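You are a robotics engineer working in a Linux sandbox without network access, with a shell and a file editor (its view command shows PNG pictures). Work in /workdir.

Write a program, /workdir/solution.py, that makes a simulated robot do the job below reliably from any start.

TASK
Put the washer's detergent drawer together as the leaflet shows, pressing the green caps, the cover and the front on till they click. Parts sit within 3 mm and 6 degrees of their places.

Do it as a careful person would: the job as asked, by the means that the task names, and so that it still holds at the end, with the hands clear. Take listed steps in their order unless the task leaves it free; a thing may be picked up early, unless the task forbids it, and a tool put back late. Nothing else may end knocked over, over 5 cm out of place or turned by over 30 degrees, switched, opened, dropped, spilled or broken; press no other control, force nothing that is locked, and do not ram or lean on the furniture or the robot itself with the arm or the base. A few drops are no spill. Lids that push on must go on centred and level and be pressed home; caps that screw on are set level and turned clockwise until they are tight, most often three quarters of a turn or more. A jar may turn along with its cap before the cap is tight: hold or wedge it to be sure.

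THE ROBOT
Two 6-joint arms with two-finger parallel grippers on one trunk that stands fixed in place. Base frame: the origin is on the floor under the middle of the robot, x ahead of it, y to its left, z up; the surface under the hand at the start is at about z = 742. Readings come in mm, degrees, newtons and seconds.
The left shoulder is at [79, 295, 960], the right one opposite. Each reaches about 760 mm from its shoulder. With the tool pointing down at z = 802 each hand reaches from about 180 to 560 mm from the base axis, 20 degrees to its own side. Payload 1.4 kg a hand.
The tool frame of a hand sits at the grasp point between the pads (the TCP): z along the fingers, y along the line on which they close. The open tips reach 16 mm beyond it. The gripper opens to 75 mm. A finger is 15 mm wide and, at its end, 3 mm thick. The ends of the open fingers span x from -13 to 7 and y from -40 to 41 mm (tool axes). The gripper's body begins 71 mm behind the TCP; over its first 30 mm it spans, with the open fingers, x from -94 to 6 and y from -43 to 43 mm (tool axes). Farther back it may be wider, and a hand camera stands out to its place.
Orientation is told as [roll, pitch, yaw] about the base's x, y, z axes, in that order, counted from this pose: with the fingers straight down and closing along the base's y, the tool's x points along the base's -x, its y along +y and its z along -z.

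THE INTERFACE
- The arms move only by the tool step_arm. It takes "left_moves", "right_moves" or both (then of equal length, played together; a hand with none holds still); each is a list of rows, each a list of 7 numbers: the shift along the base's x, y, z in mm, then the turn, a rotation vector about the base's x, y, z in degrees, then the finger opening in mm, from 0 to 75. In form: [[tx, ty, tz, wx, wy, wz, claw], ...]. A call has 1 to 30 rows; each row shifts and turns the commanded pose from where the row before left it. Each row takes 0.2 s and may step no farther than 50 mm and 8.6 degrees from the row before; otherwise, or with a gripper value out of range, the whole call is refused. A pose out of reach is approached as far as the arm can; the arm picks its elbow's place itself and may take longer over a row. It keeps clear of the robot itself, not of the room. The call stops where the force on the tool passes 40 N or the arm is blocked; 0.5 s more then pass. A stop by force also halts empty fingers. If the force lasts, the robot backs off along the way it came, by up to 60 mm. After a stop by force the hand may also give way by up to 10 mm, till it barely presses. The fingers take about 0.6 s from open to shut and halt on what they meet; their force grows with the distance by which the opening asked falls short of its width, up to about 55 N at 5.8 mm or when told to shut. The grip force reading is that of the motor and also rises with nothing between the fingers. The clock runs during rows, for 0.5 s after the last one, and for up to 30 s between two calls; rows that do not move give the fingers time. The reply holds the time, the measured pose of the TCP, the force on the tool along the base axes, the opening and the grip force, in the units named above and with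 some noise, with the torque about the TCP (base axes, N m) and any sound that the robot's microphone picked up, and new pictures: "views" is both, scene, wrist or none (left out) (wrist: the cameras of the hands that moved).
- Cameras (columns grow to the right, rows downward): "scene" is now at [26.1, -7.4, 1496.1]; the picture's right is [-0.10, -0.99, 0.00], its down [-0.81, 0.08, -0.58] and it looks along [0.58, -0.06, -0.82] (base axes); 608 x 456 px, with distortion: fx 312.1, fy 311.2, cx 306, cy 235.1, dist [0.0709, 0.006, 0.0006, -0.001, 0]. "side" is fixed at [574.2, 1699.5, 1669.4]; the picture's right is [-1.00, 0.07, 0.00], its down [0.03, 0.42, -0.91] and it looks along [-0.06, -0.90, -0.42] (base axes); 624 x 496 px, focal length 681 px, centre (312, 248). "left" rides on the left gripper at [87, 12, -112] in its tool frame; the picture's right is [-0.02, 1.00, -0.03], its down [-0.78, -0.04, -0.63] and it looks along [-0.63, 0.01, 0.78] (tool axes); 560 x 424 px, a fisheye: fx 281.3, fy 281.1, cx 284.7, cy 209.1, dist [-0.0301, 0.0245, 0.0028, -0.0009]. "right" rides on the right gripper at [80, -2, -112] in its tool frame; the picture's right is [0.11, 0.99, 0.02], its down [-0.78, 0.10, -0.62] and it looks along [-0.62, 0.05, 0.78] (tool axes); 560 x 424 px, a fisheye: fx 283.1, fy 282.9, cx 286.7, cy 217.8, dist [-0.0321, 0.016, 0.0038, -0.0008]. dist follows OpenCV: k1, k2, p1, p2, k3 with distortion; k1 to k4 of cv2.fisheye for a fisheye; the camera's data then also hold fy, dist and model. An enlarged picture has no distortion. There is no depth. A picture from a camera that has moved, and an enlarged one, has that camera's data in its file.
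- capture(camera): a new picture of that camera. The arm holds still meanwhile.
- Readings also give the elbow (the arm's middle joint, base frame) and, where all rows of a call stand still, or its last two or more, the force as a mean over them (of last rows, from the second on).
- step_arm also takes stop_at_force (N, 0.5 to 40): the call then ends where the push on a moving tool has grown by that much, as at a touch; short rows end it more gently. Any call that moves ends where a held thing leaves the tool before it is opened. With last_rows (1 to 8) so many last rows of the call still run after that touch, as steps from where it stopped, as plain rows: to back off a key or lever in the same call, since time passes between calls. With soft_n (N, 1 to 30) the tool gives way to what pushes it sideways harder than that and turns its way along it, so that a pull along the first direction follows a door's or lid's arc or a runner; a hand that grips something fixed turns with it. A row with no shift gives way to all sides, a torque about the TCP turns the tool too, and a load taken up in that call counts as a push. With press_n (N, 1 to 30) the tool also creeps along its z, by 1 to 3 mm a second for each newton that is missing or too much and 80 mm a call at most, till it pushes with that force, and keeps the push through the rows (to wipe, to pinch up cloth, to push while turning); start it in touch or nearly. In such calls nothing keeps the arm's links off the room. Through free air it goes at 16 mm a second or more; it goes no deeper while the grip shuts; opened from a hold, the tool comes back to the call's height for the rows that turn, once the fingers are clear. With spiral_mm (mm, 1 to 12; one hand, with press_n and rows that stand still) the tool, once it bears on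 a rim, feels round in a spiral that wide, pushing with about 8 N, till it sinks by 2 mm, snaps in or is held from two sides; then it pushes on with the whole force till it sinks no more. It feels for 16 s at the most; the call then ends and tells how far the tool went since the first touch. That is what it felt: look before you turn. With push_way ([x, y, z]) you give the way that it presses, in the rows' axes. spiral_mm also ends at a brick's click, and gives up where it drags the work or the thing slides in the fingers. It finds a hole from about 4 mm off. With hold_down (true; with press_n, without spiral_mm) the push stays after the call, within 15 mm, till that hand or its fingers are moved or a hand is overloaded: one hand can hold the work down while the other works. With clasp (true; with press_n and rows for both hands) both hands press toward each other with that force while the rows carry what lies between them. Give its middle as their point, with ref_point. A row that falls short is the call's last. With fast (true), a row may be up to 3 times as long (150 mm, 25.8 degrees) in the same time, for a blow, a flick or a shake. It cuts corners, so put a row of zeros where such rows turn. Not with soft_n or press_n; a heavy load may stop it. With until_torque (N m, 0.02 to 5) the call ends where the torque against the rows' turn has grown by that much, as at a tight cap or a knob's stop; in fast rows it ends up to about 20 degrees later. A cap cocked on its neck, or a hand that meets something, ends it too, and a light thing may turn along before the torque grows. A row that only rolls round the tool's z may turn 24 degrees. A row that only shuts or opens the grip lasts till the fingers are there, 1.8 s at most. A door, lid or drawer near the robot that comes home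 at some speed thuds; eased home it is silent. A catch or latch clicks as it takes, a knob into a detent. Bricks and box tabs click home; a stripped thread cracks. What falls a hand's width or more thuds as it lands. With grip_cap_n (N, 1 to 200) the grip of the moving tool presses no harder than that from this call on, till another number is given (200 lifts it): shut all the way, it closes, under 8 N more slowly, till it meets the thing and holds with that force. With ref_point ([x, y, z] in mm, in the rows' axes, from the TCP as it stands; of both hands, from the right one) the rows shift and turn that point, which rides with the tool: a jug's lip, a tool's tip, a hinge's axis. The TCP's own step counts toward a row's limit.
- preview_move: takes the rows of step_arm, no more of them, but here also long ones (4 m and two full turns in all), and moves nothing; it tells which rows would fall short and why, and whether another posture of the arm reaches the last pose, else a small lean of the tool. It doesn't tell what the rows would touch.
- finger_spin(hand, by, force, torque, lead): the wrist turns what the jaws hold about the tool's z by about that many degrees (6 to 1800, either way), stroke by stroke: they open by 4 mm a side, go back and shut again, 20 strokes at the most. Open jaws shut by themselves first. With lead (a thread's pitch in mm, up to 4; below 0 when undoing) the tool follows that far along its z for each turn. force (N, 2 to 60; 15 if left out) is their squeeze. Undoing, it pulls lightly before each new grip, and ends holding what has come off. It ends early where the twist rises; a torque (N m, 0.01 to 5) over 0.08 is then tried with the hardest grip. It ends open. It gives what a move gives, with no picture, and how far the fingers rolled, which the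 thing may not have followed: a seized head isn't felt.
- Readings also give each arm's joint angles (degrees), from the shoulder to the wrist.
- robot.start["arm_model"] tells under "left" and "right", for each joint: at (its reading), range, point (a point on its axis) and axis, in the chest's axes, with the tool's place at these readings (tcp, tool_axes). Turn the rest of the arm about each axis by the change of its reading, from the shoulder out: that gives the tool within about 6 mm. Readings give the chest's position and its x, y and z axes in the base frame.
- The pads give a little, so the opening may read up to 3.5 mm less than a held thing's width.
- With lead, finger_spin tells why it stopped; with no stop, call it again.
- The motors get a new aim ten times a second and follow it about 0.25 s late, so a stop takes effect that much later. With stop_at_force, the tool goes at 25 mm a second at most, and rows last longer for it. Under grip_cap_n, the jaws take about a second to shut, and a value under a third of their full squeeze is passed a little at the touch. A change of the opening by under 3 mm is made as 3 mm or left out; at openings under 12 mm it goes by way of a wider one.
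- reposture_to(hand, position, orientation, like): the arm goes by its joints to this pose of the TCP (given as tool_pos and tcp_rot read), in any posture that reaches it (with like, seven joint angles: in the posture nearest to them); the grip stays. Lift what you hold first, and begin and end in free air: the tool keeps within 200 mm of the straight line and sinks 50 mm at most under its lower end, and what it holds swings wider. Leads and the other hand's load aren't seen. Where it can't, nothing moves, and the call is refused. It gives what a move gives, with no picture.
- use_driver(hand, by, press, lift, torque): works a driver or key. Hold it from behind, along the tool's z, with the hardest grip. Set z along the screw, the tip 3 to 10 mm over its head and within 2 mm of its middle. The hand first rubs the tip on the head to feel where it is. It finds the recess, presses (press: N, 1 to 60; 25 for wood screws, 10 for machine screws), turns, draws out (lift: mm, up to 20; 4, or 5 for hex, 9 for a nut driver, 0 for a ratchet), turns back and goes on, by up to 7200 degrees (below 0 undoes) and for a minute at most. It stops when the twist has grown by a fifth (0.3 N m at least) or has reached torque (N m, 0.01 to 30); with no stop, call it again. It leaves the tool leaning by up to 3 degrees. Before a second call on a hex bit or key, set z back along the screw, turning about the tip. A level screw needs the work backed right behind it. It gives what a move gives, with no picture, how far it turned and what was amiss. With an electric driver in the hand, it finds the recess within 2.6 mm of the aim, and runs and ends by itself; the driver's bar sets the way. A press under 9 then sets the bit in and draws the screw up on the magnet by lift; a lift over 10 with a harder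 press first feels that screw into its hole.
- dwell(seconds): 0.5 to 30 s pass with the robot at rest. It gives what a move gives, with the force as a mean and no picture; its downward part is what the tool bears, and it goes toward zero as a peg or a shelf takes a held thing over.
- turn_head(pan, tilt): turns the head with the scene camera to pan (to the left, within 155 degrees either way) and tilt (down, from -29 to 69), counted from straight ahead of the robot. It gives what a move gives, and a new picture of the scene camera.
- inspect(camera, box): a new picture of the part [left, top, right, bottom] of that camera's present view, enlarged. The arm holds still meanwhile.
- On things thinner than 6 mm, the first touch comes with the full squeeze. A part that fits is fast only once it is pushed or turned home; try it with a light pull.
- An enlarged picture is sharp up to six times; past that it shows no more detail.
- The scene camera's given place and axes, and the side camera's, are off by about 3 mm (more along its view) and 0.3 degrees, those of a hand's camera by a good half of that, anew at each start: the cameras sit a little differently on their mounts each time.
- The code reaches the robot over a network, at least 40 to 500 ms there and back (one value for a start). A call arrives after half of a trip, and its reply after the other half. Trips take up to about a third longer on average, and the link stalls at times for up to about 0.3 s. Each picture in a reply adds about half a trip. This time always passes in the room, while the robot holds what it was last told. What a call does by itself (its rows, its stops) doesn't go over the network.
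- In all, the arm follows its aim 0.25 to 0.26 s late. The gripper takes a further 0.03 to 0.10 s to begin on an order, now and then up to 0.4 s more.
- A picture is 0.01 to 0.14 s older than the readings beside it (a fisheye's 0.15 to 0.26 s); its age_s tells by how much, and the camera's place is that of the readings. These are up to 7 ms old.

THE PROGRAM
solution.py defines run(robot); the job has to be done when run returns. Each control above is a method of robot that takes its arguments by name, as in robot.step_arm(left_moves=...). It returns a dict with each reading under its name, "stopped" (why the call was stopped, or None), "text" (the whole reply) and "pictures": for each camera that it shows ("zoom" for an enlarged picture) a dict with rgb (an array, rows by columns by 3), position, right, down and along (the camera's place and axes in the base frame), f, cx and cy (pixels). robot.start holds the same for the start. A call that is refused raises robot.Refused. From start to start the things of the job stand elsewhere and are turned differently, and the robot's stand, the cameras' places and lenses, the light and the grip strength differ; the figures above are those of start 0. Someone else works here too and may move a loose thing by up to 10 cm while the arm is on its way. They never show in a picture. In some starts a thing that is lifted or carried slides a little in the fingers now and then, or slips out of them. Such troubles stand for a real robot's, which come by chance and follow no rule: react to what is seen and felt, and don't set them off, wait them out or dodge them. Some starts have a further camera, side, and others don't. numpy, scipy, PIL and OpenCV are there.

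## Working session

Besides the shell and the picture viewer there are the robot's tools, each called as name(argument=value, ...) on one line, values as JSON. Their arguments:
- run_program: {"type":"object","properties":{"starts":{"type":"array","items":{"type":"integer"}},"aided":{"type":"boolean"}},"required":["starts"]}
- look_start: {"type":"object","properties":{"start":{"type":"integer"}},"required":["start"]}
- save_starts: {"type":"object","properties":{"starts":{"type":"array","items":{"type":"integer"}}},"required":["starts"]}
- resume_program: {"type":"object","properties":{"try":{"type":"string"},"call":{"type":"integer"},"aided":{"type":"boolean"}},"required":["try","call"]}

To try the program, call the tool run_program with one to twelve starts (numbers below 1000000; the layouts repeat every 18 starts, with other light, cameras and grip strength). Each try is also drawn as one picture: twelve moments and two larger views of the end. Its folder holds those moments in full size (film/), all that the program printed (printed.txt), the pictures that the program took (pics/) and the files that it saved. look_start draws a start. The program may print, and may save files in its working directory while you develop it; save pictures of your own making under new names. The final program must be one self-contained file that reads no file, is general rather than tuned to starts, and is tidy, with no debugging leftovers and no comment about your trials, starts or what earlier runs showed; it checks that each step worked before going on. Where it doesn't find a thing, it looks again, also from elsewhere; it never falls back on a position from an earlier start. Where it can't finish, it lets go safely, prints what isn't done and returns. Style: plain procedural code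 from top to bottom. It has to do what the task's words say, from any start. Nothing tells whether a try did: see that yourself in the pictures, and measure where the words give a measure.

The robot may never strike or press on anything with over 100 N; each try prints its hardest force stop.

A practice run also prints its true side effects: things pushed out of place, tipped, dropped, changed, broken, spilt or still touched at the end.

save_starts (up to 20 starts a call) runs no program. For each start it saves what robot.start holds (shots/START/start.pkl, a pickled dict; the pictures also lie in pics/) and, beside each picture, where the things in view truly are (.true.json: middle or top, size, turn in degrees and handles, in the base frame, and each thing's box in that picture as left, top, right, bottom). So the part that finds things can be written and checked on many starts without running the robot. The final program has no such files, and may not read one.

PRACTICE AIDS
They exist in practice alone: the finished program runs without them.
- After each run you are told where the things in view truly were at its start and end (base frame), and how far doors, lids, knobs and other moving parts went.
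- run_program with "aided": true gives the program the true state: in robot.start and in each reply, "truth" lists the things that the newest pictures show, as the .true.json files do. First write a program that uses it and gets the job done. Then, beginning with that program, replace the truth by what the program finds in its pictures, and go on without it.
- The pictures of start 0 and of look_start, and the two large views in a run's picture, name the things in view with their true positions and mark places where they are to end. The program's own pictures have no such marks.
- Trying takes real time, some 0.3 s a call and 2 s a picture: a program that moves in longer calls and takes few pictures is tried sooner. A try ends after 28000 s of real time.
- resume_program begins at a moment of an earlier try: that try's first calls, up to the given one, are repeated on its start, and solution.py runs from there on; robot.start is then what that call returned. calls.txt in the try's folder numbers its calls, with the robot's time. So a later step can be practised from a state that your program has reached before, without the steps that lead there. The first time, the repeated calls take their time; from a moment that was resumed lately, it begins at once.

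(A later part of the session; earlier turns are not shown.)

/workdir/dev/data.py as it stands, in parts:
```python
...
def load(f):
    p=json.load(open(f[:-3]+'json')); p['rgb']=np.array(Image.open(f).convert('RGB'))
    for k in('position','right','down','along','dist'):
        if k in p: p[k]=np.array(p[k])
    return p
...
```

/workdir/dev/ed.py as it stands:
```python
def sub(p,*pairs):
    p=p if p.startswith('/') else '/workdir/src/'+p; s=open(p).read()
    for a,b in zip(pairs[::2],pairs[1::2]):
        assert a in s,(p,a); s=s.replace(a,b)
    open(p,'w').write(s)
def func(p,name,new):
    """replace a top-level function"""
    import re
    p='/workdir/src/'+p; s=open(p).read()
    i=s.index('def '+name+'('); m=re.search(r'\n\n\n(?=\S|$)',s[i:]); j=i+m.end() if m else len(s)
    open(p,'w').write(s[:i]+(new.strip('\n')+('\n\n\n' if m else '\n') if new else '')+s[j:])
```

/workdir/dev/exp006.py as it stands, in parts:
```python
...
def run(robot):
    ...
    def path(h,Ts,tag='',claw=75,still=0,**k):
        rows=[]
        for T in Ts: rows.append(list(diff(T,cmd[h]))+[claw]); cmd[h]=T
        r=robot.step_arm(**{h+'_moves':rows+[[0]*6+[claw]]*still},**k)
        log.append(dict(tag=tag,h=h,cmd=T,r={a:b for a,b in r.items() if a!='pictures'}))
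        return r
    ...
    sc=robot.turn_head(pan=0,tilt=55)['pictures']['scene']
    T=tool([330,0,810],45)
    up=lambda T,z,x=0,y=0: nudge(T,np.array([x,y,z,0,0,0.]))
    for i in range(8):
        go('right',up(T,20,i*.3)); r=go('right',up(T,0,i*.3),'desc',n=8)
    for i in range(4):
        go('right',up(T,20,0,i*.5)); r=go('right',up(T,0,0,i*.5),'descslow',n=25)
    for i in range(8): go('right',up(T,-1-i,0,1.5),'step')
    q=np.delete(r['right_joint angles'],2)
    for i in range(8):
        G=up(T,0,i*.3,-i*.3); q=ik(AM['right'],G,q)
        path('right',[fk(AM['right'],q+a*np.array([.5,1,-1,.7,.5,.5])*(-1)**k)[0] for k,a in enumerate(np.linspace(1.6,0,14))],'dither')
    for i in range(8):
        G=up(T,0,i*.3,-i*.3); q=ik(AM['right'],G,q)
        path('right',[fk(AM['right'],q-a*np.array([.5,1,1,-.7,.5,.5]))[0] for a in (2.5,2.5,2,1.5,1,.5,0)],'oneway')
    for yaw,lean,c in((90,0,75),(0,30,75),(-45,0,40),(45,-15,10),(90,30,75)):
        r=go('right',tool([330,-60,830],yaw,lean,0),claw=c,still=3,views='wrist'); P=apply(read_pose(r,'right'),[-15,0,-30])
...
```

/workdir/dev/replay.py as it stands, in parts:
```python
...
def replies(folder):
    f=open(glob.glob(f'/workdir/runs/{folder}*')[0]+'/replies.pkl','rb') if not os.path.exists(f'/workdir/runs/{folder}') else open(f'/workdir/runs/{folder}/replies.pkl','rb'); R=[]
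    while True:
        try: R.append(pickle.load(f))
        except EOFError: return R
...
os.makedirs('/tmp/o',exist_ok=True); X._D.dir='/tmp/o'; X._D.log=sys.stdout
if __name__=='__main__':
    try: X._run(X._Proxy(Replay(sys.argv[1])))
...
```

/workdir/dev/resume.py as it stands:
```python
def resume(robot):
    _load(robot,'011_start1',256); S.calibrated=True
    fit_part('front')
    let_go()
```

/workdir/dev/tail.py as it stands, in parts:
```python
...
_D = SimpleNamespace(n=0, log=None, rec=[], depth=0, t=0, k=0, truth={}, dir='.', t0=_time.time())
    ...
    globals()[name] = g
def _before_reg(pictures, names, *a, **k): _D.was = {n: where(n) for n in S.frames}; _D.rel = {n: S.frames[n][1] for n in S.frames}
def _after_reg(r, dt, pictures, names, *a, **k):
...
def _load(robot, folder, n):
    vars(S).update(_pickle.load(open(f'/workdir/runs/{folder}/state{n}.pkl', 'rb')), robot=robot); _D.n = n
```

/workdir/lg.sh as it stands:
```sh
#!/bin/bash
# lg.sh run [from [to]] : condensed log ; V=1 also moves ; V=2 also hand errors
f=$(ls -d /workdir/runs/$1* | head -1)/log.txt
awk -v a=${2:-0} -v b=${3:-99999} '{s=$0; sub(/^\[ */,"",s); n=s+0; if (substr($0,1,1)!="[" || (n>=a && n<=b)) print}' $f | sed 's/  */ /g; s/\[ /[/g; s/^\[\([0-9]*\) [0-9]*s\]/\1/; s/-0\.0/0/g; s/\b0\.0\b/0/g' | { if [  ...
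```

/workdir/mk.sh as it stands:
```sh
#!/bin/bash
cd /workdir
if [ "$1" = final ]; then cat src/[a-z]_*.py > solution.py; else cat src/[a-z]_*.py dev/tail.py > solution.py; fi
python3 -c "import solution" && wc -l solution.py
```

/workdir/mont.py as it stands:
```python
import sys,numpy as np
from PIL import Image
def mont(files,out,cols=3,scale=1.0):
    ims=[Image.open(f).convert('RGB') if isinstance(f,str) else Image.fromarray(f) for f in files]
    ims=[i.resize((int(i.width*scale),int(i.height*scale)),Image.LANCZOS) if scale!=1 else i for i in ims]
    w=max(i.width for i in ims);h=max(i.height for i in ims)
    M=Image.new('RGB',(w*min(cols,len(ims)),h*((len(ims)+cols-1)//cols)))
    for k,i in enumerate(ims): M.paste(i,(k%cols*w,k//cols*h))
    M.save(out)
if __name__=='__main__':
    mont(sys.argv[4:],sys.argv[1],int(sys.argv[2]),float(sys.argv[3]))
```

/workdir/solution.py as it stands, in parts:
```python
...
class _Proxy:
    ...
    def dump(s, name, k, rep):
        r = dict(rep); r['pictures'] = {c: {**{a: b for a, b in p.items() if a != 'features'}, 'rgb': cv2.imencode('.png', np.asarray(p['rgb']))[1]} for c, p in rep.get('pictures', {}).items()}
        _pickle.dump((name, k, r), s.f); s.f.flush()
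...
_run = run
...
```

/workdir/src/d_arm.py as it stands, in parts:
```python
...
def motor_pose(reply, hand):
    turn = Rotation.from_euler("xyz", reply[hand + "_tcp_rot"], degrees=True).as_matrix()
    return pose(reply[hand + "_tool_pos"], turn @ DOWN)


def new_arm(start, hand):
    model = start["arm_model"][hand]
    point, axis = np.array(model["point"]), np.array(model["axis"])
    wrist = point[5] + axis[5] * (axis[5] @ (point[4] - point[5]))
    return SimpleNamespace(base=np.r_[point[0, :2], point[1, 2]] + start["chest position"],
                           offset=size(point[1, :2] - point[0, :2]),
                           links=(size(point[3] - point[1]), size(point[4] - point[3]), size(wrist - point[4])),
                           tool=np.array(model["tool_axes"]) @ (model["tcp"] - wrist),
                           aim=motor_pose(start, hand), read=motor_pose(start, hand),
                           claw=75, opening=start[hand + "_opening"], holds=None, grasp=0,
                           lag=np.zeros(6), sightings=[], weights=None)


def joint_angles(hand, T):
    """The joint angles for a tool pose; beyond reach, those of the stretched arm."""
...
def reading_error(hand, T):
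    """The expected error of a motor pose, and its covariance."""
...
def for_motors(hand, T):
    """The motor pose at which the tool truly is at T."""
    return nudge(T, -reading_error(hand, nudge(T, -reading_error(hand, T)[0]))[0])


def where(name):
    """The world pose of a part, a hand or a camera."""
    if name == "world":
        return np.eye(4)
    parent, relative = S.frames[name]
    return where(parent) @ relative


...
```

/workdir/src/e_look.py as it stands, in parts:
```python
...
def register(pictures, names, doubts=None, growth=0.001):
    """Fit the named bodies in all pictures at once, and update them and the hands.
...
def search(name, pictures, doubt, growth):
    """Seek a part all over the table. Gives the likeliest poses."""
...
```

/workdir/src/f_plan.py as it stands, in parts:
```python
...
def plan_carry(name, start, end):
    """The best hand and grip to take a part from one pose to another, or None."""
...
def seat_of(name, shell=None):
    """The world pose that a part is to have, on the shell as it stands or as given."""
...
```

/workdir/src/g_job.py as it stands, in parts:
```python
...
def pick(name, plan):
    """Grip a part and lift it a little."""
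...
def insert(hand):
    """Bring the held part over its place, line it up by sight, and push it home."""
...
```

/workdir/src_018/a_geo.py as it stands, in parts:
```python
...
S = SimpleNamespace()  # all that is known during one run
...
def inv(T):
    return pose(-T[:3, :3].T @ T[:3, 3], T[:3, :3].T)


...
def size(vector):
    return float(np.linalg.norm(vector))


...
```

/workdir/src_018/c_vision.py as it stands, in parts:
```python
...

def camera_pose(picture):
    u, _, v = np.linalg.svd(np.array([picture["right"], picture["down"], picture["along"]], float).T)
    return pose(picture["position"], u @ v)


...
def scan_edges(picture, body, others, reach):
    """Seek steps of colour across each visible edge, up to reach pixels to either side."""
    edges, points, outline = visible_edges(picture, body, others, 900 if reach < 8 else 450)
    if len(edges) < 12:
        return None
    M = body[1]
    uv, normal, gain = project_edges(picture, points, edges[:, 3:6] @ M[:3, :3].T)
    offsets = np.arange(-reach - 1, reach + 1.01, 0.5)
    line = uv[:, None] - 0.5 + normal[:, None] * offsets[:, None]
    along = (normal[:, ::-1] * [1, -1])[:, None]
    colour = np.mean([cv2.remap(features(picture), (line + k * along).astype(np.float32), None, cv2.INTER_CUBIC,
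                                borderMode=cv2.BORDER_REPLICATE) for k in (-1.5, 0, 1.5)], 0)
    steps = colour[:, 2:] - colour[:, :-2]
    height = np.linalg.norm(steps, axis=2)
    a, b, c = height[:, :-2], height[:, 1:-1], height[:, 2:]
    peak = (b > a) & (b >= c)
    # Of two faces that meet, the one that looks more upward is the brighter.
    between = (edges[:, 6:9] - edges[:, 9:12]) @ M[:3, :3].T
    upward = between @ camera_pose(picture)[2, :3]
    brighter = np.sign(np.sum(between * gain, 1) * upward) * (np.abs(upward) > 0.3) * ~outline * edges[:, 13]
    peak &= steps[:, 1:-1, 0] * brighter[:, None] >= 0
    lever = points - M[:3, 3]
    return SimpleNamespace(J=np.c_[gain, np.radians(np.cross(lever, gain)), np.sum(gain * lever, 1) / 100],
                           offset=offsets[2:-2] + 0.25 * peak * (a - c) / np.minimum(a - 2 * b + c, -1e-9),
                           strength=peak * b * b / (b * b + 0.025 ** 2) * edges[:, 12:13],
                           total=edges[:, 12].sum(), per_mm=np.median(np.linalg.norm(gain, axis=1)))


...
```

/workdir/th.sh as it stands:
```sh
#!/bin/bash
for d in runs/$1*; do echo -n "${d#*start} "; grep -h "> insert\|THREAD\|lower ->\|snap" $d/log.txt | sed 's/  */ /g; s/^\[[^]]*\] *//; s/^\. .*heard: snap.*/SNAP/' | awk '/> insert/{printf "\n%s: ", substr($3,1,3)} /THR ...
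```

```bash
cd /workdir; W=200 ./lg.sh 019_start37 240 247;  W=200 ./lg.sh 019_start46 236 241;  W=200 ./lg.sh 019_start40 262 445 | grep "PLAN\|CONFIRM front\|gate \[\|restage"|head -20; python3 mont.py /tmp/m.png 3 0.55 runs/019_start37/o232_sieve.jpg runs/019_start46/o231_sieve.jpg runs/019_start40/o346_front.jpg runs/019_start40/o347_front.jpg runs/019_start40/o349_front.jpg runs/019_start40/o350_front.jpg
```

```text
240 search sieve 3 (2.5s)
241 CONFIRM sieve [0.93, 0.64, 0.52, 0.48, 0.44] [0.93, 0.93] [541.7 228.8 749.4 -0.2 -0.3 -0.8] 0.996 o241_sieve.jpg (0.2s)
241 > fit_part sieve
241 PLAN left cost 3 lean 0 w 15 pick 2/35 put 1/25 end [387.7 -37.7 749.9 -0.4 0 45.9]
241 > pick sieve
243 REG ['left'] {'sieve': 0.9} (0.8s)
243 sieve [542.0 228.8 749.4 -0.2 -0.2 -0.8] moved [0.3 0 0 0 0.1 0]
245 REG ['left'] {'sieve': 0.89} (0.2s)
245 sieve [541.3 228.9 749.6 -0.2 -0.2 -0.7] moved [-0.7 0.2 0.2 0 0 0.1]
236 CONFIRM sieve [] [0.13, 0.13] [485.2 293.5 754.3 0.1 -0.2 1.9] 0.997 o236_sieve.jpg (0.2s)
239 search sieve 2 (1.3s)
240 CONFIRM sieve [0.92, 0.54, 0.32, 0.25, 0.23] [0.92, 0.92] [523.1 346.1 754.4 0.1 -0.2 -0.6] 0.997 o240_sieve.jpg (0.2s)
240 > fit_part sieve
240 PLAN left cost 1 lean 0 w 15 pick 1/35 put 0/25 end [288.2 108.9 754.5 0.3 0.3 -121.2]
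240 > pick sieve
308 PLAN right cost 17 lean 0 w 3 pick 17/23 put 0/13 end [351.8 -13.7 739.3 -0.3 0 44.0]
312 gate [606.1 -224.4 738.3 -0.5 0.1 73.3] moved [-0.8 0.1 0.1 -0.1 -0.1 -0.2]
314 gate [605.9 -224.4 738.3 -0.6 0.2 73.3] moved [-0.2 0 0 -0.1 -0.1 0]
323 gate [616.6 -229.2 754.5 -16.1 0.7 73.1] moved [0.8 -0.1 -0.4 0.3 0.2 0.3]
327 gate [357.9 -22.1 813.0 -1.4 1.6 43.3] moved [0.3 -0.2 -1.4 -0.1 0.2 0] VS SEAT [-1.7 -11.5 73.5 -1.0 1.4 -0.4]
330 gate [352.7 -14.9 797.1 -0.9 0.6 43.3] moved [-0.1 0 -0.7 0 0 0] VS SEAT [-0.4 -2.6 57.7 -0.4 0.5 -0.4]
339 gate [351.4 -12.9 774.7 3.1 0.1 44.0] moved [0.1 0.1 0.6 -3.7 -0.1 -0.3] VS SEAT [0.1 0.1 35.3 3.3 -0.1 0.3]
344 gate [351.5 -13.0 739.2 -0.6 0.3 43.8] moved [0.3 -0.4 -0.4 -1.5 -1.5 -0.2] VS SEAT [-0.1 -0.8 -0.1 -0.5 0.1 -0.1]
344 PLAN right cost 26 lean 0 w 8 pick 24/28 put 2/18 end [396.7 -59.9 736.5 -0.2 0.2 43.9]
366 CONFIRM front [] [0.73, 0.43, 0.76, 0.44] [681.4 -210.1 739.4 -0.8 -0.2 -71.5] 0.982 o366_front.jpg (0.2s)
366 PLAN right cost 69 lean 7 w 8 pick 46/22 put 19/18 end [396.2 -58.7 736.9 -0.3 -0.1 44.4]
386 CONFIRM front [] [0.76, 0.44, 0.76, 0.44] [687.3 -208.4 740.5 -0.4 -0.1 -71.6] 0.982 o386_front.jpg (0.3s)
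386 PLAN right cost 94 lean 7 w 8 pick 71/22 put 19/18 end [396.3 -58.7 736.9 -0.4 -0.1 44.4]
406 CONFIRM front [] [0.76, 0.44, 0.77, 0.44] [690.7 -206.9 740.6 -0.2 -0.1 -71.5] 0.982 o406_front.jpg (0.3s)
407 CONFIRM front [] [0.78, 0.44, 0.77, 0.44] [690.9 -207.0 740.4 -0.2 -0.2 -71.5] 0.982 o407_front.jpg (0.3s)
408 plan_restage right cost 28 lean 0 w 8 pick 32/28 put 4/18 end [340.0 -220.0 735.8 0 0 90.0] (13.7s)
408 PLAN right cost 28 lean 0 w 8 pick 32/28 put 4/18 end [340.0 -220.0 735.8 0 0 90.0]
431 CONFIRM front [] [0.91, 0.59, 0.91, 0.59] [343.0 -227.6 735.8 -0.2 0.1 88.5] 0.982 o431_front.jpg (0.3s)
431 PLAN right cost 4 lean 0 w 8 pick 1/28 put 2/18 end [396.3 -58.7 737.0 -0.4 -0.1 44.4]
```

View /tmp/m.png

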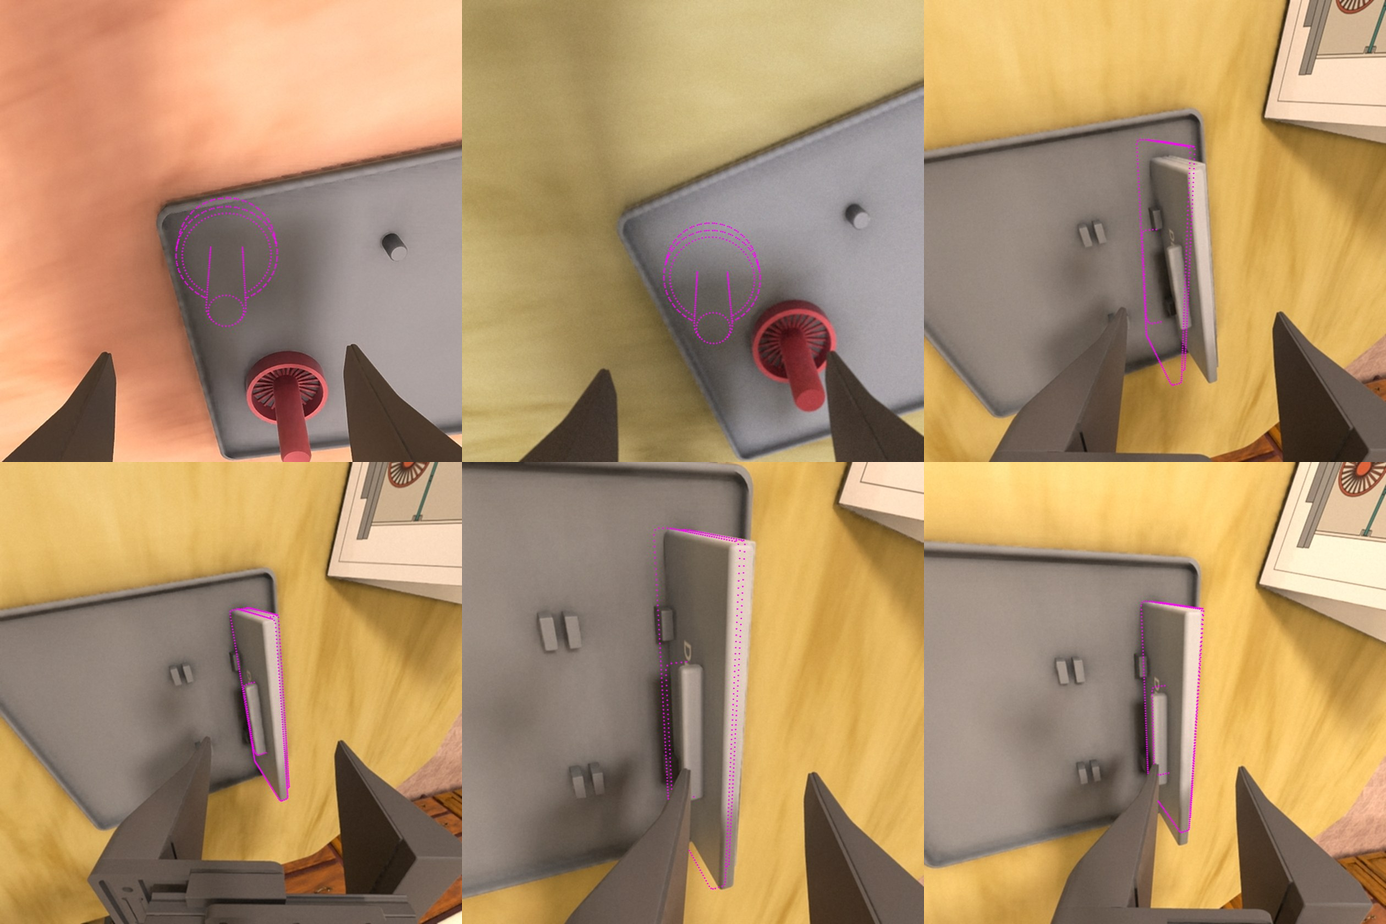

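```bash
cd /workdir; W=420 ./lg.sh 019_start44 330 456 | grep -v "shell \[\|plan_watch\|> " | head -50; python3 mont.py /tmp/m.png 1 0.75 $(ls runs/019_start44/o*front.jpg | tail -n 8 | sed -n '2p;3p')
```

```text
330 THREAD True 7 [1.2 1.1 5.6 -0.1] [0.1 0.1 1.8 0] [0.2 1.2 -3.1 0.2] [0.2 1.2 -3.1 0.2] [-0.6 0.1 -6.4 0.1]
333 REG ['left', 'right'] {'shell': 0.89, 'gate': 0.82} (0.7s)
333 gate [334.2 25.8 788.4 0.5 -0.3 -136.7] moved [0 0 0 0 -0.1 0] VS SEAT [0.5 0.1 38.2 0.2 -0.1 0.1]
334 . r 19 [1.3 0.2 -70.3] at [330.5 39.8 811.1] F [0.1 0.4 -1.1] o 2.2 56.3 {'stop_at_force': 14} !! stopped in row 19 (right hand)
338 REG ['left', 'right'] {'shell': 0.82, 'gate': 0.75} (0.7s)
338 gate [334.2 24.7 750.3 0.6 -0.4 -136.7] moved [0.2 0.2 -0.2 0.2 -0.1 0] VS SEAT [-0.3 0.5 -0.1 0.5 -0.2 -0.4]
338 PLAN right cost 30 lean 0 w 8 pick 27/28 put 2/18 end [287.9 72.7 747.3 0.1 -0.2 -136.3]
340 REG ['right'] {'front': 0.75} (0.1s)
340 front [656.8 -214.1 750.7 -0.3 0 -95.4] moved [1.4 -0.2 -0.2 0 -0.1 0]
342 REG ['right'] {'front': 0.74} (0.4s)
342 front [657.2 -213.9 750.6 -0.3 -0.1 -95.4] moved [0.4 0.1 -0.1 0 0 0]
349 SETBACK pick the fingers missed the front
354 CONFIRM front [] [0.75, 0.45, 0.75, 0.45] [662.3 -214.7 751.1 -0.4 -0.1 -95.3] 0.987 o354_front.jpg (0.3s)
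354 PLAN right cost 34 lean 0 w 8 pick 31/28 put 2/18 end [287.5 73.3 746.7 0.1 -0.1 -135.8]
357 REG ['right'] {'front': 0.68} (1.0s)
357 front [662.2 -214.8 751.1 -0.3 0 -94.9] moved [-0.2 -0.1 0 0 -0.1 0.4]
359 REG ['right'] {'front': 0.75} (0.4s)
359 front [661.3 -215.1 751.3 -0.2 -0.2 -95.1] moved [-0.9 -0.3 0.1 -0.2 -0.1 -0.2]
367 REG ['right'] {'front': 0.73} (0.3s)
367 front [691.7 -212.7 764.7 29.5 1.0 -94.1] moved [-7.3 -1.9 11.0 1.4 -1.8 0.3]
371 REG ['left', 'right'] {'shell': 0.72, 'front': 0.84} (2.4s)
371 front [296.3 64.1 822.3 2.0 -2.6 -137.9] moved [4.8 0.6 -2.2 0.2 -1.9 0] VS SEAT [-1.0 13.0 75.5 2.0 -2.9 -1.9]
374 REG ['left', 'right'] {'shell': 0.76, 'front': 0.82} (1.1s)
374 front [287.2 70.4 807.6 0.1 0 -137.3] moved [0.3 0.2 2.0 -0.5 -3.0 -0.3] VS SEAT [0.3 1.3 61.2 0.1 -0.7 -1.2]
388 THREAD False 14 [0.6 0.6 3.0 -0.2] [-0.1 0.2 0.6 -0.2] [-0.6 -0.2 0.4 0] [-0.6 -0.2 0.4 0] [-0.5 0.1 0.3 0.3] [0.3 -0.2 0.2 0.3] [0.3 1.9 0.6 0.4] [1.5 0 -0.3 0.3] [-1.1 1.6 0.3 -0.1] [2.3 1.2 0 0.4] [-2.4 -0.2 0 -0.3] [3.6 -1.4 0 0.1]
392 REG ['left', 'right'] {'shell': 0.78, 'front': 0.84} (1.1s)
392 front [291.8 71.6 811.4 1.4 -0.4 -137.9] moved [0.8 0.2 -1.2 0.4 1.2 0.3] VS SEAT [-3.5 4.8 64.7 1.4 -0.8 -1.9]
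399 THREAD True 7 [1.3 -0.1 3.6 -0.1] [-0.2 -0.3 0.8 0] [0.3 0.2 0.3 0] [0.3 0.2 0.3 0] [-1.0 -0.5 -6.4 0.4]
402 REG ['left', 'right'] {'shell': 0.78, 'front': 0.8} (0.7s)
402 front [283.6 72.7 788.4 -0.5 0.6 -135.2] moved [-4.1 -0.1 2.1 -0.4 -1.7 -0.4] VS SEAT [-0.4 -3.5 42.4 -0.5 -0.6 0.3]
406 REG ['left', 'right'] {'shell': 0.76, 'front': 0.83} (1.0s)
406 front [287.7 70.6 810.7 0.2 0.7 -136.9] moved [3.9 0.4 -0.2 -0.4 0.4 -0.1] VS SEAT [-1.1 2.7 64.4 0.1 -0.1 -1.0]
421 THREAD False 15 [0.9 -0.6 0.1 -0.3] [0.9 -0.7 0 -0.3] [0.8 -0.7 0 -0.1] [0.4 -0.8 -0.5 0] [0.4 -0.8 -0.5 0] [-0.2 -0.7 -0.3 0.4] [0.4 -1.6 -0.4 0.3] [-0.1 0.3 -0.4 0.2] [1.4 -0.1 -0.6 0] [-0.6 2.2 0.1 0.1] [1.4 1.3 -0.9 0.1] [-1.2 2.8 0.2 -0.1] [1.6 0.3 -0.6 -0.1]
422 SETBACK insert the front does not go in
432 REG ['left', 'right'] {'shell': 0.86, 'front': 0.8} (2.3s)
432 front [314.0 77.5 824.9 -0.3 -0.1 -139.1] moved [-0.5 0.2 -7.5 -0.2 6.7 0.5] VS SEAT [-23.1 16.3 78.4 -0.3 -0.2 -3.8]
435 REG ['left', 'right'] {'shell': 0.81, 'front': 0.85} (1.4s)
435 front [275.3 55.8 806.1 1.5 -3.7 -136.3] moved [0.1 0.4 -0.2 -0.2 -0.2 -0.3] VS SEAT [19.5 4.2 59.5 1.6 -3.9 -1.0]
447 THREAD True 12 [-0.2 0.4 5.6 0] [-0.4 0.6 -1.0 0.1] [-0.4 0.6 -1.1 0.1] [-0.3 1.0 -1.0 -0.1] [0.4 0.1 -1.0 -0.1] [0.2 2.1 -0.9 -0.1] [1.9 0 -1.2 0.3] [-2.2 1.4 -0.6 -0.2] [0.6 -0.6 -2.9 0.2] [-1.6 -0.7 -8.9 0]
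450 REG ['left', 'right'] {'shell': 0.85, 'front': 0.84} (0.6s)
450 front [286.1 71.6 786.6 0.6 -0.2 -135.2] moved [0 0.1 0.9 -0.1 0.2 0] VS SEAT [-0.3 0.5 39.6 0.9 -0.5 -0.2]
451 . r 20 [0.6 -0.3 -72.3] at [278.7 86.0 826.4] F [-1.2 -2.2 -1.6] o 6.8 56.0 {'stop_at_force': 14} !! heard: snap | stopped in row 18 (right hand)
455 REG ['left', 'right'] {'shell': 0.81, 'front': 0.85} (1.2s)
455 front [285.2 71.6 746.5 -0.2 0.3 -134.8] moved [0.4 0.2 0.8 0.2 -0.1 0] VS SEAT [-0.1 0.6 -0.1 -0.1 0 0.3]
```

View /tmp/m.png

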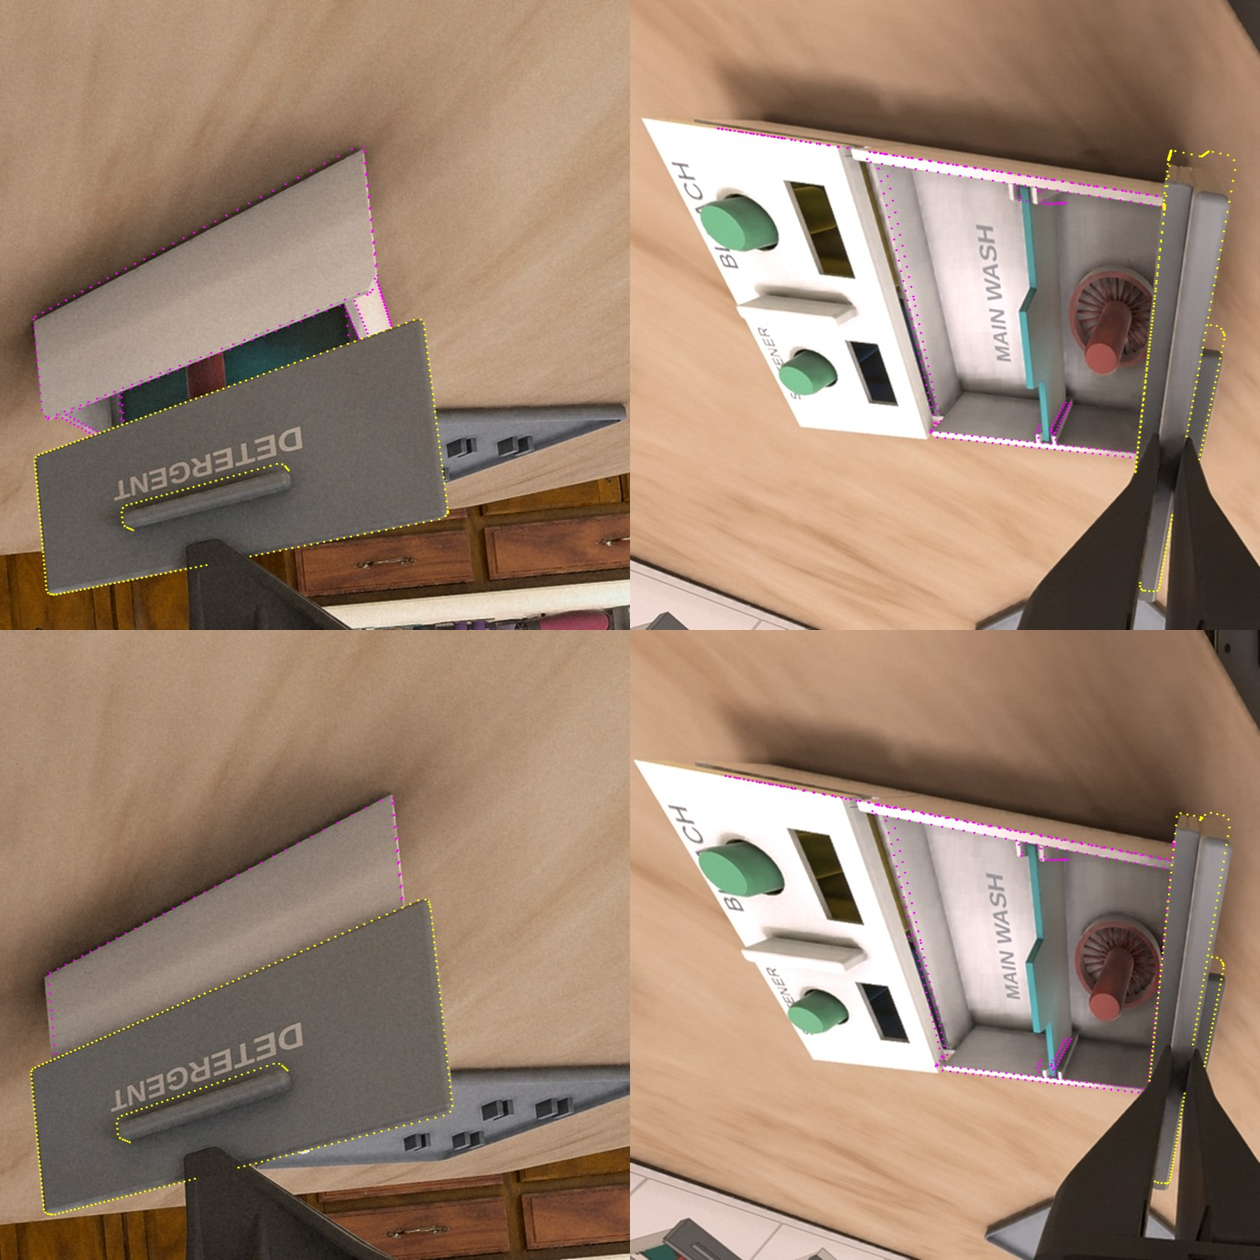

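```bash
cd /workdir; V=1 W=150 ./lg.sh 019_start44 343 367 | grep '^[0-9]* \. r' ; W=200 ./lg.sh 019_start44 26 38 | grep CONFIRM;  W=200 ./lg.sh 019_start40 32 42 | grep CONFIRM; python3 mont.py /tmp/m.png 3 0.55 runs/019_start44/o342_front.jpg runs/019_start44/o359_front.jpg runs/019_start44/o367_front.jpg
```

```text
343 . r 2 [-0.8 0.2 -6.4] at [664.1 -212.8 860.8] F [-1.4 -0.3 0.4] o 27.7 0.1 
344 . r 2 [-0.3 0.1 -7.5] at [664.4 -213.2 854.0] F [-1.1 0.2 0.6] o 27.7 0 
345 . r 3 [-0.4 0.4 -12.7] at [665.4 -212.6 842.5] F [-0.8 -0.5 0.6] o 27.7 0.1 
346 . r 2 [-1.0 0 -7.0] at [663.7 -212.7 833.9] F [0.7 1.0 0.6] o 27.7 0 
347 . r 2 [0 0.1 -3.9] at [664.5 -212.8 829.6] F [8.2 3.0 0.6] o 15.5 0 
348 . r 4 [0 0 0] at [664.5 -212.9 830.1] F [1.5 0.4 1.1] o 11.9 56.2 {'grip_cap_n': 200} 
349 . r 4 [0 0 0] at [664.2 -212.8 827.9] F [1.1 0.2 0.5] o 28.1 0 {'grip_cap_n': 200} 
351 . r 30 [-386.6 -347.4 120.3] at [278.1 -562.1 945.0] F [5.8 -4.2 1.5] o 28.1 0.1 
352 . r 10 [-122.8 41.1 1.0] at [153.9 -521.3 946.4] F [-1.2 0.3 0] o 28.1 0.1 
355 . r 30 [501.4 270.1 -89.1] at [655.7 -250.6 857.8] F [-15.5 -3.9 -1.7] o 74.5 0.1 
356 . r 5 [7.6 35.5 -5.4] at [663.4 -216.3 855.2] F [-2.7 -1.5 -0.6] o 74.5 0 
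358 . r 3 [8.5 3.5 10.4] at [669.6 -211.6 857.6] F [4.3 0.7 -0.3] o 39.6 0 
360 . r 2 [-3.3 -1.9 1.9] at [667.1 -212.6 859.6] F [3.9 1.3 -0.7] o 27.7 0.1 
361 . r 2 [-0.3 -0.6 -5.1] at [667.3 -213.4 857.0] F [3.2 1.2 -0.5] o 27.7 0.1 
362 . r 3 [-0.2 -0.1 -12.7] at [668.5 -212.9 851.6] F [-4.2 -0.7 0.1] o 27.7 0.1 
363 . r 3 [-0.9 -0.4 -10.7] at [666.0 -212.1 839.6] F [-12.8 -4.8 0.9] o 27.7 0 
364 . r 2 [0.6 -0.9 -5.6] at [666.4 -214.6 833.6] F [-3.2 -0.8 -0.1] o 15.5 0 
365 . r 4 [0 0 0] at [668.3 -214.9 838.2] F [0.2 0.3 1.9] o 10.8 55.6 {'grip_cap_n': 200} 
366 . r 7 [1.2 -0.8 29.8] at [662.5 -215.1 849.5] F [-0.2 0.4 -0.8] o 9.7 56.7 
27 CONFIRM softener cup [0.86, 0.86, 0.85, 0.85, 0.78] [0.9, 0.64, 0.82, 0.65, 0.9, 0.64, 0.82, 0.65] [568.5 206.1 748.2 -0.1 -0.4 -100.7] 0.987 o027_softenercup.jpg (0.6s)
28 CONFIRM bleach cup [0.89, 0.88, 0.87, 0.86, 0.85] [0.41, 0.37, 0.44, 0.41, 0.41, 0.38, 0.42, 0.41] [752.7 193.8 750.9 -0.2 0 -171.5] 0.987 o028_bleachcup.jpg (0.5s)
29 CONFIRM bleach cup [] [0.51, 0.48, 0.5, 0.46, 0.51, 0.48, 0.51, 0.45] [749.6 153.1 749.2 0.5 0 7.5] 0.987 o029_bleachcup.jpg (0.5s)
30 CONFIRM bleach cup [] [0.51, 0.46, 0.51, 0.5, 0.5, 0.47, 0.51, 0.5] [749.2 152.9 749.7 0.5 0 7.6] 0.987 o030_bleachcup.jpg (0.6s)
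31 CONFIRM shell [] [0.75, 0.37, 0.75, 0.37] [514.0 36.9 746.1 0.1 0 178.7] 0.987 o031_shell.jpg (0.5s)
35 CONFIRM bleach cup [0.86, 0.86, 0.8, 0.79, 0.78] [0.89, 0.52, 0.83, 0.52, 0.89, 0.52, 0.83, 0.52] [585.8 287.5 748.0 -0.1 -0.4 -91.0] 0.987 o035_bleachcup.jpg (0.5s)
36 CONFIRM first cap [0.92, 0.81, 0.59, 0.58, 0.52] [0.93, 0.93] [515.7 270.3 747.7 -0.1 0 -0.4] 0.987 o036_firstcap.jpg (0.1s)
37 CONFIRM second cap [0.81, 0.61, 0.57, 0.55, 0.39] [0.8, 0.8] [501.4 335.1 747.3 0 0 -1.1] 0.987 o037_secondcap.jpg (0.1s)
38 CONFIRM cover [0.81, 0.81, 0.67, 0.5, 0.5] [0.84, 0.59, 0.83, 0.59] [541.1 -203.2 751.1 0.2 -0.2 -80.9] 0.987 o038_cover.jpg (0.2s)
32 CONFIRM sieve [0.93, 0.93, 0.49, 0.48, 0.42] [0.93, 0.93] [472.0 181.2 739.3 -0.1 -0.2 0.4] 0.982 o032_sieve.jpg (0.2s)
33 CONFIRM gate [0.95, 0.95, 0.95, 0.61, 0.58] [0.94, 0.94] [606.9 -224.5 738.2 -0.3 0.1 73.5] 0.982 o033_gate.jpg (0.2s)
34 CONFIRM front [0.86, 0.85, 0.83, 0.74, 0.73] [0.56, 0.37, 0.55, 0.37] [714.0 15.3 736.4 0.1 0.1 -85.6] 0.982 o034_front.jpg (0.2s)
35 CONFIRM front [] [0.59, 0.32, 0.59, 0.33] [716.1 -40.2 738.6 0.4 -0.1 -85.9] 0.982 o035_front.jpg (0.2s)
36 CONFIRM front [] [0.57, 0.35, 0.57, 0.36] [710.5 153.0 738.2 -0.2 0.2 -86.4] 0.982 o036_front.jpg (0.2s)
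37 CONFIRM shell [] [0.85, 0.35, 0.85, 0.35] [508.7 30.6 735.8 -0.3 0.2 95.5] 0.982 o037_shell.jpg (0.5s)
41 CONFIRM front [0.86, 0.85, 0.73, 0.73, 0.73] [0.56, 0.37, 0.56, 0.37] [714.2 15.3 736.2 0.1 0.1 -85.6] 0.982 o041_front.jpg (0.2s)
42 CONFIRM front [] [0.58, 0.32, 0.59, 0.32] [717.2 -43.9 737.7 0.3 -0.2 -85.9] 0.982 o042_front.jpg (0.2s)
```

View /tmp/m.png

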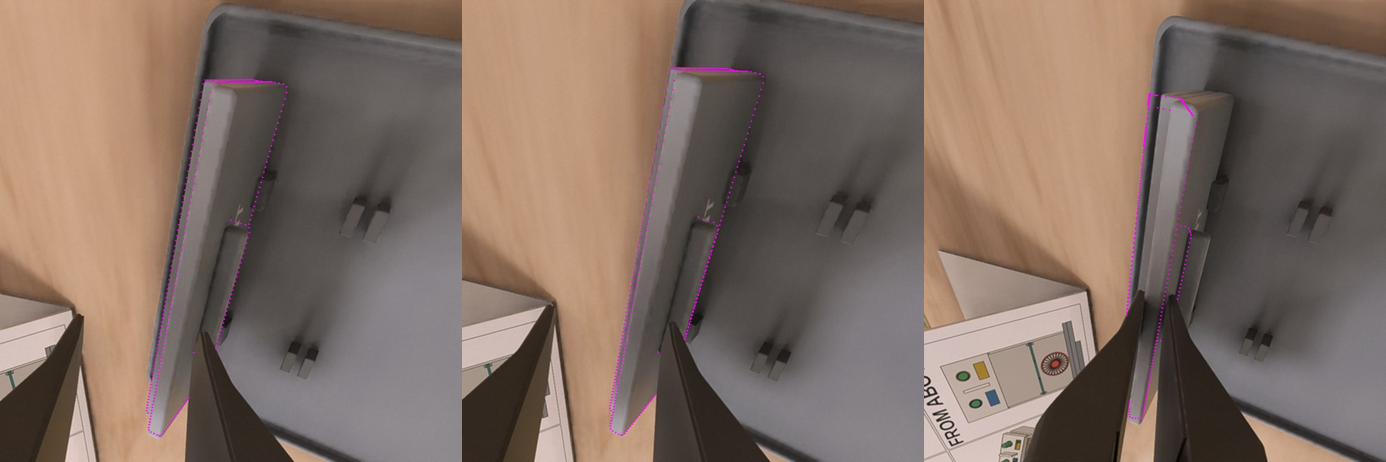

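```bash
cd /workdir/dev; cat > t_slant.py <<'E'
from replay import *
import re
X._D.log=open('/dev/null','w')
R=replies('019_start44'); m=R[0][2]['arm_model']['right']; print(m['range'],m['at'])
for f in sorted(glob.glob('/workdir/runs/019*')):
    L=open(f+'/log.txt').read()
    for name in ('gate','front'):
        k=re.search(r'\[ *(\d+) +\d+s\] > fit_part '+name,L)
        if not k: continue
        X._load(None,f.split('/')[-1],int(k[1]))
        p=plan_carry(name,where(name),seat_of(name)); T=where(name); a=S.arms[p.hand]
        M=for_motors(p.hand,T@p.pick.tool)
        print(f[-2:],name,T[:2,3],'dist %.0f plane %.0f'%(size(T[:2,3]-a.base[:2]),abs(T[:3,1]@(T[:3,3]-a.base))),'slant',p.pick.slant,'lean',p.grip.lean,joint_angles(p.hand,M),reading_error(p.hand,M)[0])
print(a.base,a.offset,a.links,a.tool)
print(R[347][2]['right_joint angles'],joint_angles('right',motor_pose(R[347][2],'right')))
E
python3 t_slant.py
```

```text
[[-148.0, 173.0], [-88.0, 118.0], [0.0, 0.0], [2.0, 175.0], [-88.0, 88.0], [2.0, 178.0], [-118.0, 118.0]] [-24.05, 5.51, 0.0, 101.49, 73.13, 90.81, -24.09]
37 gate [ 607.7 -221.6] dist 553 plane 542 slant -10 lean 0 [ 3.7 62.2 37.6 70.3  0.4 97.9] [ 0.3  0.9  1.4 -1.2 -0.2  1.1]
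37 front [ 652.8 -222.9] dist 598 plane 589 slant -20 lean 0 [ 4.2 61.6 37.1 60.2  1.8 99.0] [ 0.4 -3.7 -3.5 -1.8  1.7  1.8]
40 gate [ 606.9 -224.5] dist 552 plane 502 slant 16 lean 0 [ 13.6  64.5  37.0  63.9   5.7 -59.7] [ 2.9  1.7  3.8 -2.7 -0.1  0.6]
40 front [ 653.4 -216.4] dist 599 plane 600 slant -22 lean 0 [ 2.5 64.0 36.6 57.3 -5.0 84.5] [ 3.9 -0.4 -3.2 -2.7  0.3  0.1]
41 gate [ 542.5 -190.5] dist 495 plane 460 slant 2 lean 0 [ 18.0  63.2  37.3  77.9   1.5 -63.5] [ 2.1 -0.6 -2.6  0.8 -0.2 -0.3]
41 front [ 570.6 -194.7] dist 522 plane 508 slant 8 lean 0 [ 17.7  62.1  36.1  75.1   3.4 -71.0] [ 3.3 -1.8 -4.8  0.8 -0.2 -0.3]
44 gate [ 604.8 -198.5] dist 554 plane 544 slant 8 lean 0 [ 14.9  60.9  38.3  68.4  -1.8 -98.1] [-5.0 -5.7 -8.4 -1.7  4.1 -1.9]
44 front [ 655.4 -213.9] dist 602 plane 586 slant 26 lean 0 [ 14.6  61.4  38.4  51.2   7.7 -73.5] [ -6.5  -3.3 -15.2  -1.1   4.4  -1.8]
45 gate [ 454.0 -357.5] dist 398 plane 398 slant 0 lean 0 [-14.1  37.0  82.1  57.6  -0.3  81.0] [-10.5  -1.1  -5.1   0.2   3.4   0.9]
45 front [ 499.1 -360.3] dist 443 plane 444 slant 0 lean 0 [-13.1  45.4  64.2  67.6  -0.0  82.1] [-8.3 -0.6 -4.6  0.3  3.2  1.0]
46 gate [557.2 -73.8] dist 546 plane 539 slant 10 lean 7 [ 26.6  60.7  38.7  68.2  -5.0 -74.2] [ 1.1  8.1  2.1 -1.1  0.2  3.2]
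46 front [602.6 -60.8] dist 593 plane 587 slant 22 lean 7 [ 26.7  61.3  36.9  58.2  -2.2 -73.9] [ 0.6  5.0 -1.2 -1.3  0.2  2.5]
47 gate [ 504.7 -184.8] dist 459 plane 134 slant 0 lean 0 [ 15.7  60.7  42.4  74.4  -1.7 -13.8] [-3.4 -4.8  3.6 -2.6  1.9  2.1]
47 front [ 526.9 -223.8] dist 473 plane 180 slant 4 lean 0 [ 11.9  61.5  36.7  77.8   2.0 -17.8] [-3.1 -2.9  1.5 -2.5  2.1  2.1]
48 gate [ 553.5 -224.5] dist 499 plane 499 slant -2 lean 0 [ 3.8 61.7 38.8 78.9  0.3 82.6] [-0.5 -0.4 -1.5  0.7 -1.4 -3.1]
48 front [ 612.4 -198.8] dist 561 plane 561 slant -18 lean 0 [ 5.3 60.6 40.2 62.9 -2.3 79.6] [ 0.2 -0.6 -1.7  1.3 -1.1 -2.9]
52 gate [ 521.6 -356.4] dist 465 plane 431 slant 0 lean 0 [-12.4  55.2  52.6  69.6  -2.4  63.0] [-4.9 -0.8 -2.2 -1.8  2.9  0.4]
52 front [ 567.0 -343.5] dist 509 plane 480 slant -6 lean 0 [-10.9  60.1  40.2  72.1  -4.5  64.9] [-3.2  1.4 -4.6 -1.7  2.7  0.4]
[  59.9 -300.1  960.0] 20.01924074484344 (263.96556593616526, 252.24688303326963, 74.05867949539811) [ 44.0  -0.0 166.2]
[14.3, 62.9, 0.0, 50.4, 37.4, 97.9, -73.8] [ 14.3  62.9  36.6  51.2   7.9 -73.9]
```

```bash
cd /workdir/dev; cat > mkregs.py <<'E'
import sys,pickle,importlib.util,cv2,copy
f='/workdir/runs/'+sys.argv[1]
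sp=importlib.util.spec_from_file_location('sol',f+'/solution.py'); X=importlib.util.module_from_spec(sp); sp.loader.exec_module(X)
R=[]; fh=open(f+'/replies.pkl','rb')
while True:
    try: R.append(pickle.load(fh))
    except EOFError: break
def dec(r): return {**r,'pictures':{c:{**p,'rgb':cv2.imdecode(p['rgb'],1)} for c,p in r['pictures'].items()}}
class Rep:
    class Refused(Exception): pass
    i=0; start=dec(R[0][2])
    def __getattr__(s,name):
        def call(**k):
            s.i+=1; assert R[s.i][0]==name,s.i
            return dec(R[s.i][2])
        return call
for n,g in list(vars(X).items()):
    if hasattr(g,'__wrapped__') and n!='hand_model': setattr(X,n,g.__wrapped__)
r=Rep(); out=open(f+'/regs.pkl','wb'); reg=X.register
def g(pictures,*a):
    pickle.dump((r.i,list(pictures),a,{k:v for k,v in vars(X.S).items() if k not in('robot','lenses')}),out); out.flush(); return reg(pictures,*a)
X.register=g
X._run(r); print(f,r.i)
E
export OMP_NUM_THREADS=1 OPENBLAS_NUM_THREADS=1; time (ls ../runs | grep 019_ | grep -v start43 | timeout 570 xargs -P2 -n1 python3 mkregs.py 2>&1 | tail -30)
```

```text
/workdir/runs/019_start37 361
/workdir/runs/019_start40 469
/workdir/runs/019_start41 346
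Stopped because the shell has been moved. Not fitted: cover, sieve, gate, front.
/workdir/runs/019_start42 341
/workdir/runs/019_start44 458
/workdir/runs/019_start45 362
/workdir/runs/019_start46 355
/workdir/runs/019_start47 355
real	9m30.019s
user	17m14.785s
sys	0m10.873s
```

```bash
cd /workdir; pkill -f mkregs; cat > /tmp/e.py <<'E'
import sys; sys.path.insert(0,'/workdir/dev')
from ed import *
sub('c_vision.py','''    lever = points - M[:3, 3]
''','''    # Edges that run in a rare direction count more, or a long part could slide along itself.
    usual = normal.T * edges[:, 12] @ normal / edges[:, 12].sum() + 0.02 * np.eye(2)
    weight = edges[:, 12] * (1 - RARE + RARE / 2 * np.sum(normal @ np.linalg.inv(usual) * normal, 1))
    lever = points - M[:3, 3]
''',"* edges[:, 12:13],","* weight[:, None],","total=edges[:, 12].sum(),","total=weight.sum(),","def camera_pose","RARE = 0.7\n\n\ndef camera_pose")
sub('/workdir/dev/tail.py',"def _before_reg(pictures, names, *a, **k): _D.was","def _before_reg(pictures, names, *a, **k): _pickle.dump((_D.n, list(pictures), (names, *a), {k: v for k, v in vars(S).items() if k not in ('robot', 'lenses')}), open(_D.dir + '/regs.pkl', 'ab')); _D.was")
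E
python3 /tmp/e.py; ./mk.sh; cd dev; cat > regs.py <<'E'
from replay import *
import copy,time
def records(folder):
    f=open(f'/workdir/runs/{folder}/regs.pkl','rb'); out=[]
    while True:
        try: out.append(pickle.load(f))
        except Exception: return out
def setup(R,rec):
    i,cams,a,st=rec; vars(S).update(copy.deepcopy(st)); X._D.n=i
    return {c:dict(dec(R[i-len(cams)+1+k][2])['pictures']['zoom']) for k,c in enumerate(cams)},a
if __name__=='__main__':
    R=replies(sys.argv[1])
    for rec in records(sys.argv[1]):
        if str(rec[0]) in sys.argv[2:]:
            pics,a=setup(R,rec); X.register(pics,*a)
E
python3 regs.py 019_start44 367 371 374 392 402 406 432| grep -v "left moved\|right moved" | sed 's/  */ /g' | cut -c1-200
```

```text
1537 solution.py
[367 0s] REG ['right'] {'front': 0.56} scale 0.9873 o367_front.jpg (0.9s)
[367 0s] front [ 691.6 -212.8 764.6 29.4 0.3 -94.4] moved [-7.2 -1.8 11.0 1.3 -1.0 0.2]
[371 0s] REG ['left', 'right'] {'shell': 0.79, 'front': 0.87} scale 0.9873 o371_front.jpg (4.2s)
[371 0s] shell [ 354.0 4.5 745.9 0.0 -0.0 -135.8] moved [-0.3 0.0 0.1 0.1 0.0 0.0]
[371 0s] front [ 296.8 63.7 822.1 0.7 -2.6 -138.1] moved [ 5.5 2.6 -7.7 -1.9 1.7 -0.1] VS SEAT [-0.2 13.7 75.1 0.7 -2.5 -2.3]
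[374 0s] REG ['left', 'right'] {'shell': 0.79, 'front': 0.84} scale 0.9873 o374_front.jpg (2.7s)
[374 0s] shell [ 353.7 5.1 746.4 0.0 -0.7 -135.8] moved [ 0.2 1.1 0.6 -0.6 0.7 0.1]
[374 0s] front [ 289.8 71.3 807.9 -0.6 -1.5 -137.2] moved [ 0.6 1.7 -5.4 -1.9 3.4 -0.1] VS SEAT [ 0.4 3.9 60.4 -0.6 -0.8 -1.3]
[392 0s] REG ['left', 'right'] {'shell': 0.7, 'front': 0.84} scale 0.9873 o392_front.jpg (2.3s)
[392 0s] shell [ 353.0 4.0 745.6 0.1 0.4 -135.8] moved [-0.7 1.0 0.3 -0.3 0.1 0.2]
[392 0s] front [ 291.8 72.8 811.6 0.6 -0.9 -137.9] moved [-0.5 1.1 -1.3 -0.4 1.9 0.4] VS SEAT [-4.6 4.1 65.1 0.4 -1.3 -2.1]
[402 0s] REG ['left', 'right'] {'shell': 0.92, 'front': 0.8} scale 0.9873 o402_front.jpg (2.0s)
[402 0s] shell [ 352.4 3.8 745.2 -0.0 1.1 -135.9] moved [-0.4 -0.2 -0.5 0.5 -0.5 0.1]
[402 0s] front [ 284.9 71.3 786.2 -0.9 0.8 -135.4] moved [-3.4 -0.7 5.0 -0.6 -2.1 -0.6] VS SEAT [ 0.7 0.3 39.9 -0.9 -0.3 0.5]
[406 0s] REG ['left', 'right'] {'shell': 0.69, 'front': 0.83} scale 0.9873 o406_front.jpg (2.7s)
[406 0s] shell [ 353.5 2.4 745.4 0.1 0.8 -135.8] moved [-0.2 0.1 0.5 -0.4 0.2 -0.4]
[406 0s] front [ 287.4 71.4 811.5 0.6 0.7 -136.9] moved [ 3.5 -0.5 -0.7 0.5 0.4 0.1] VS SEAT [-1.5 0.4 65.1 0.6 -0.1 -1.1]
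[432 0s] REG ['left', 'right'] {'shell': 0.82, 'front': 0.81} scale 0.9873 o432_front.jpg (4.3s)
[432 0s] shell [ 353.8 4.7 745.5 0.1 0.1 -135.3] moved [-0.1 0.0 0.0 0.0 -0.0 0.1]
[432 0s] front [ 314.0 77.4 824.9 -0.2 -0.1 -139.2] moved [-0.5 0.1 -7.8 -0.2 6.7 0.5] VS SEAT [-23.1 16.3 78.4 -0.3 -0.2 -3.9]
```

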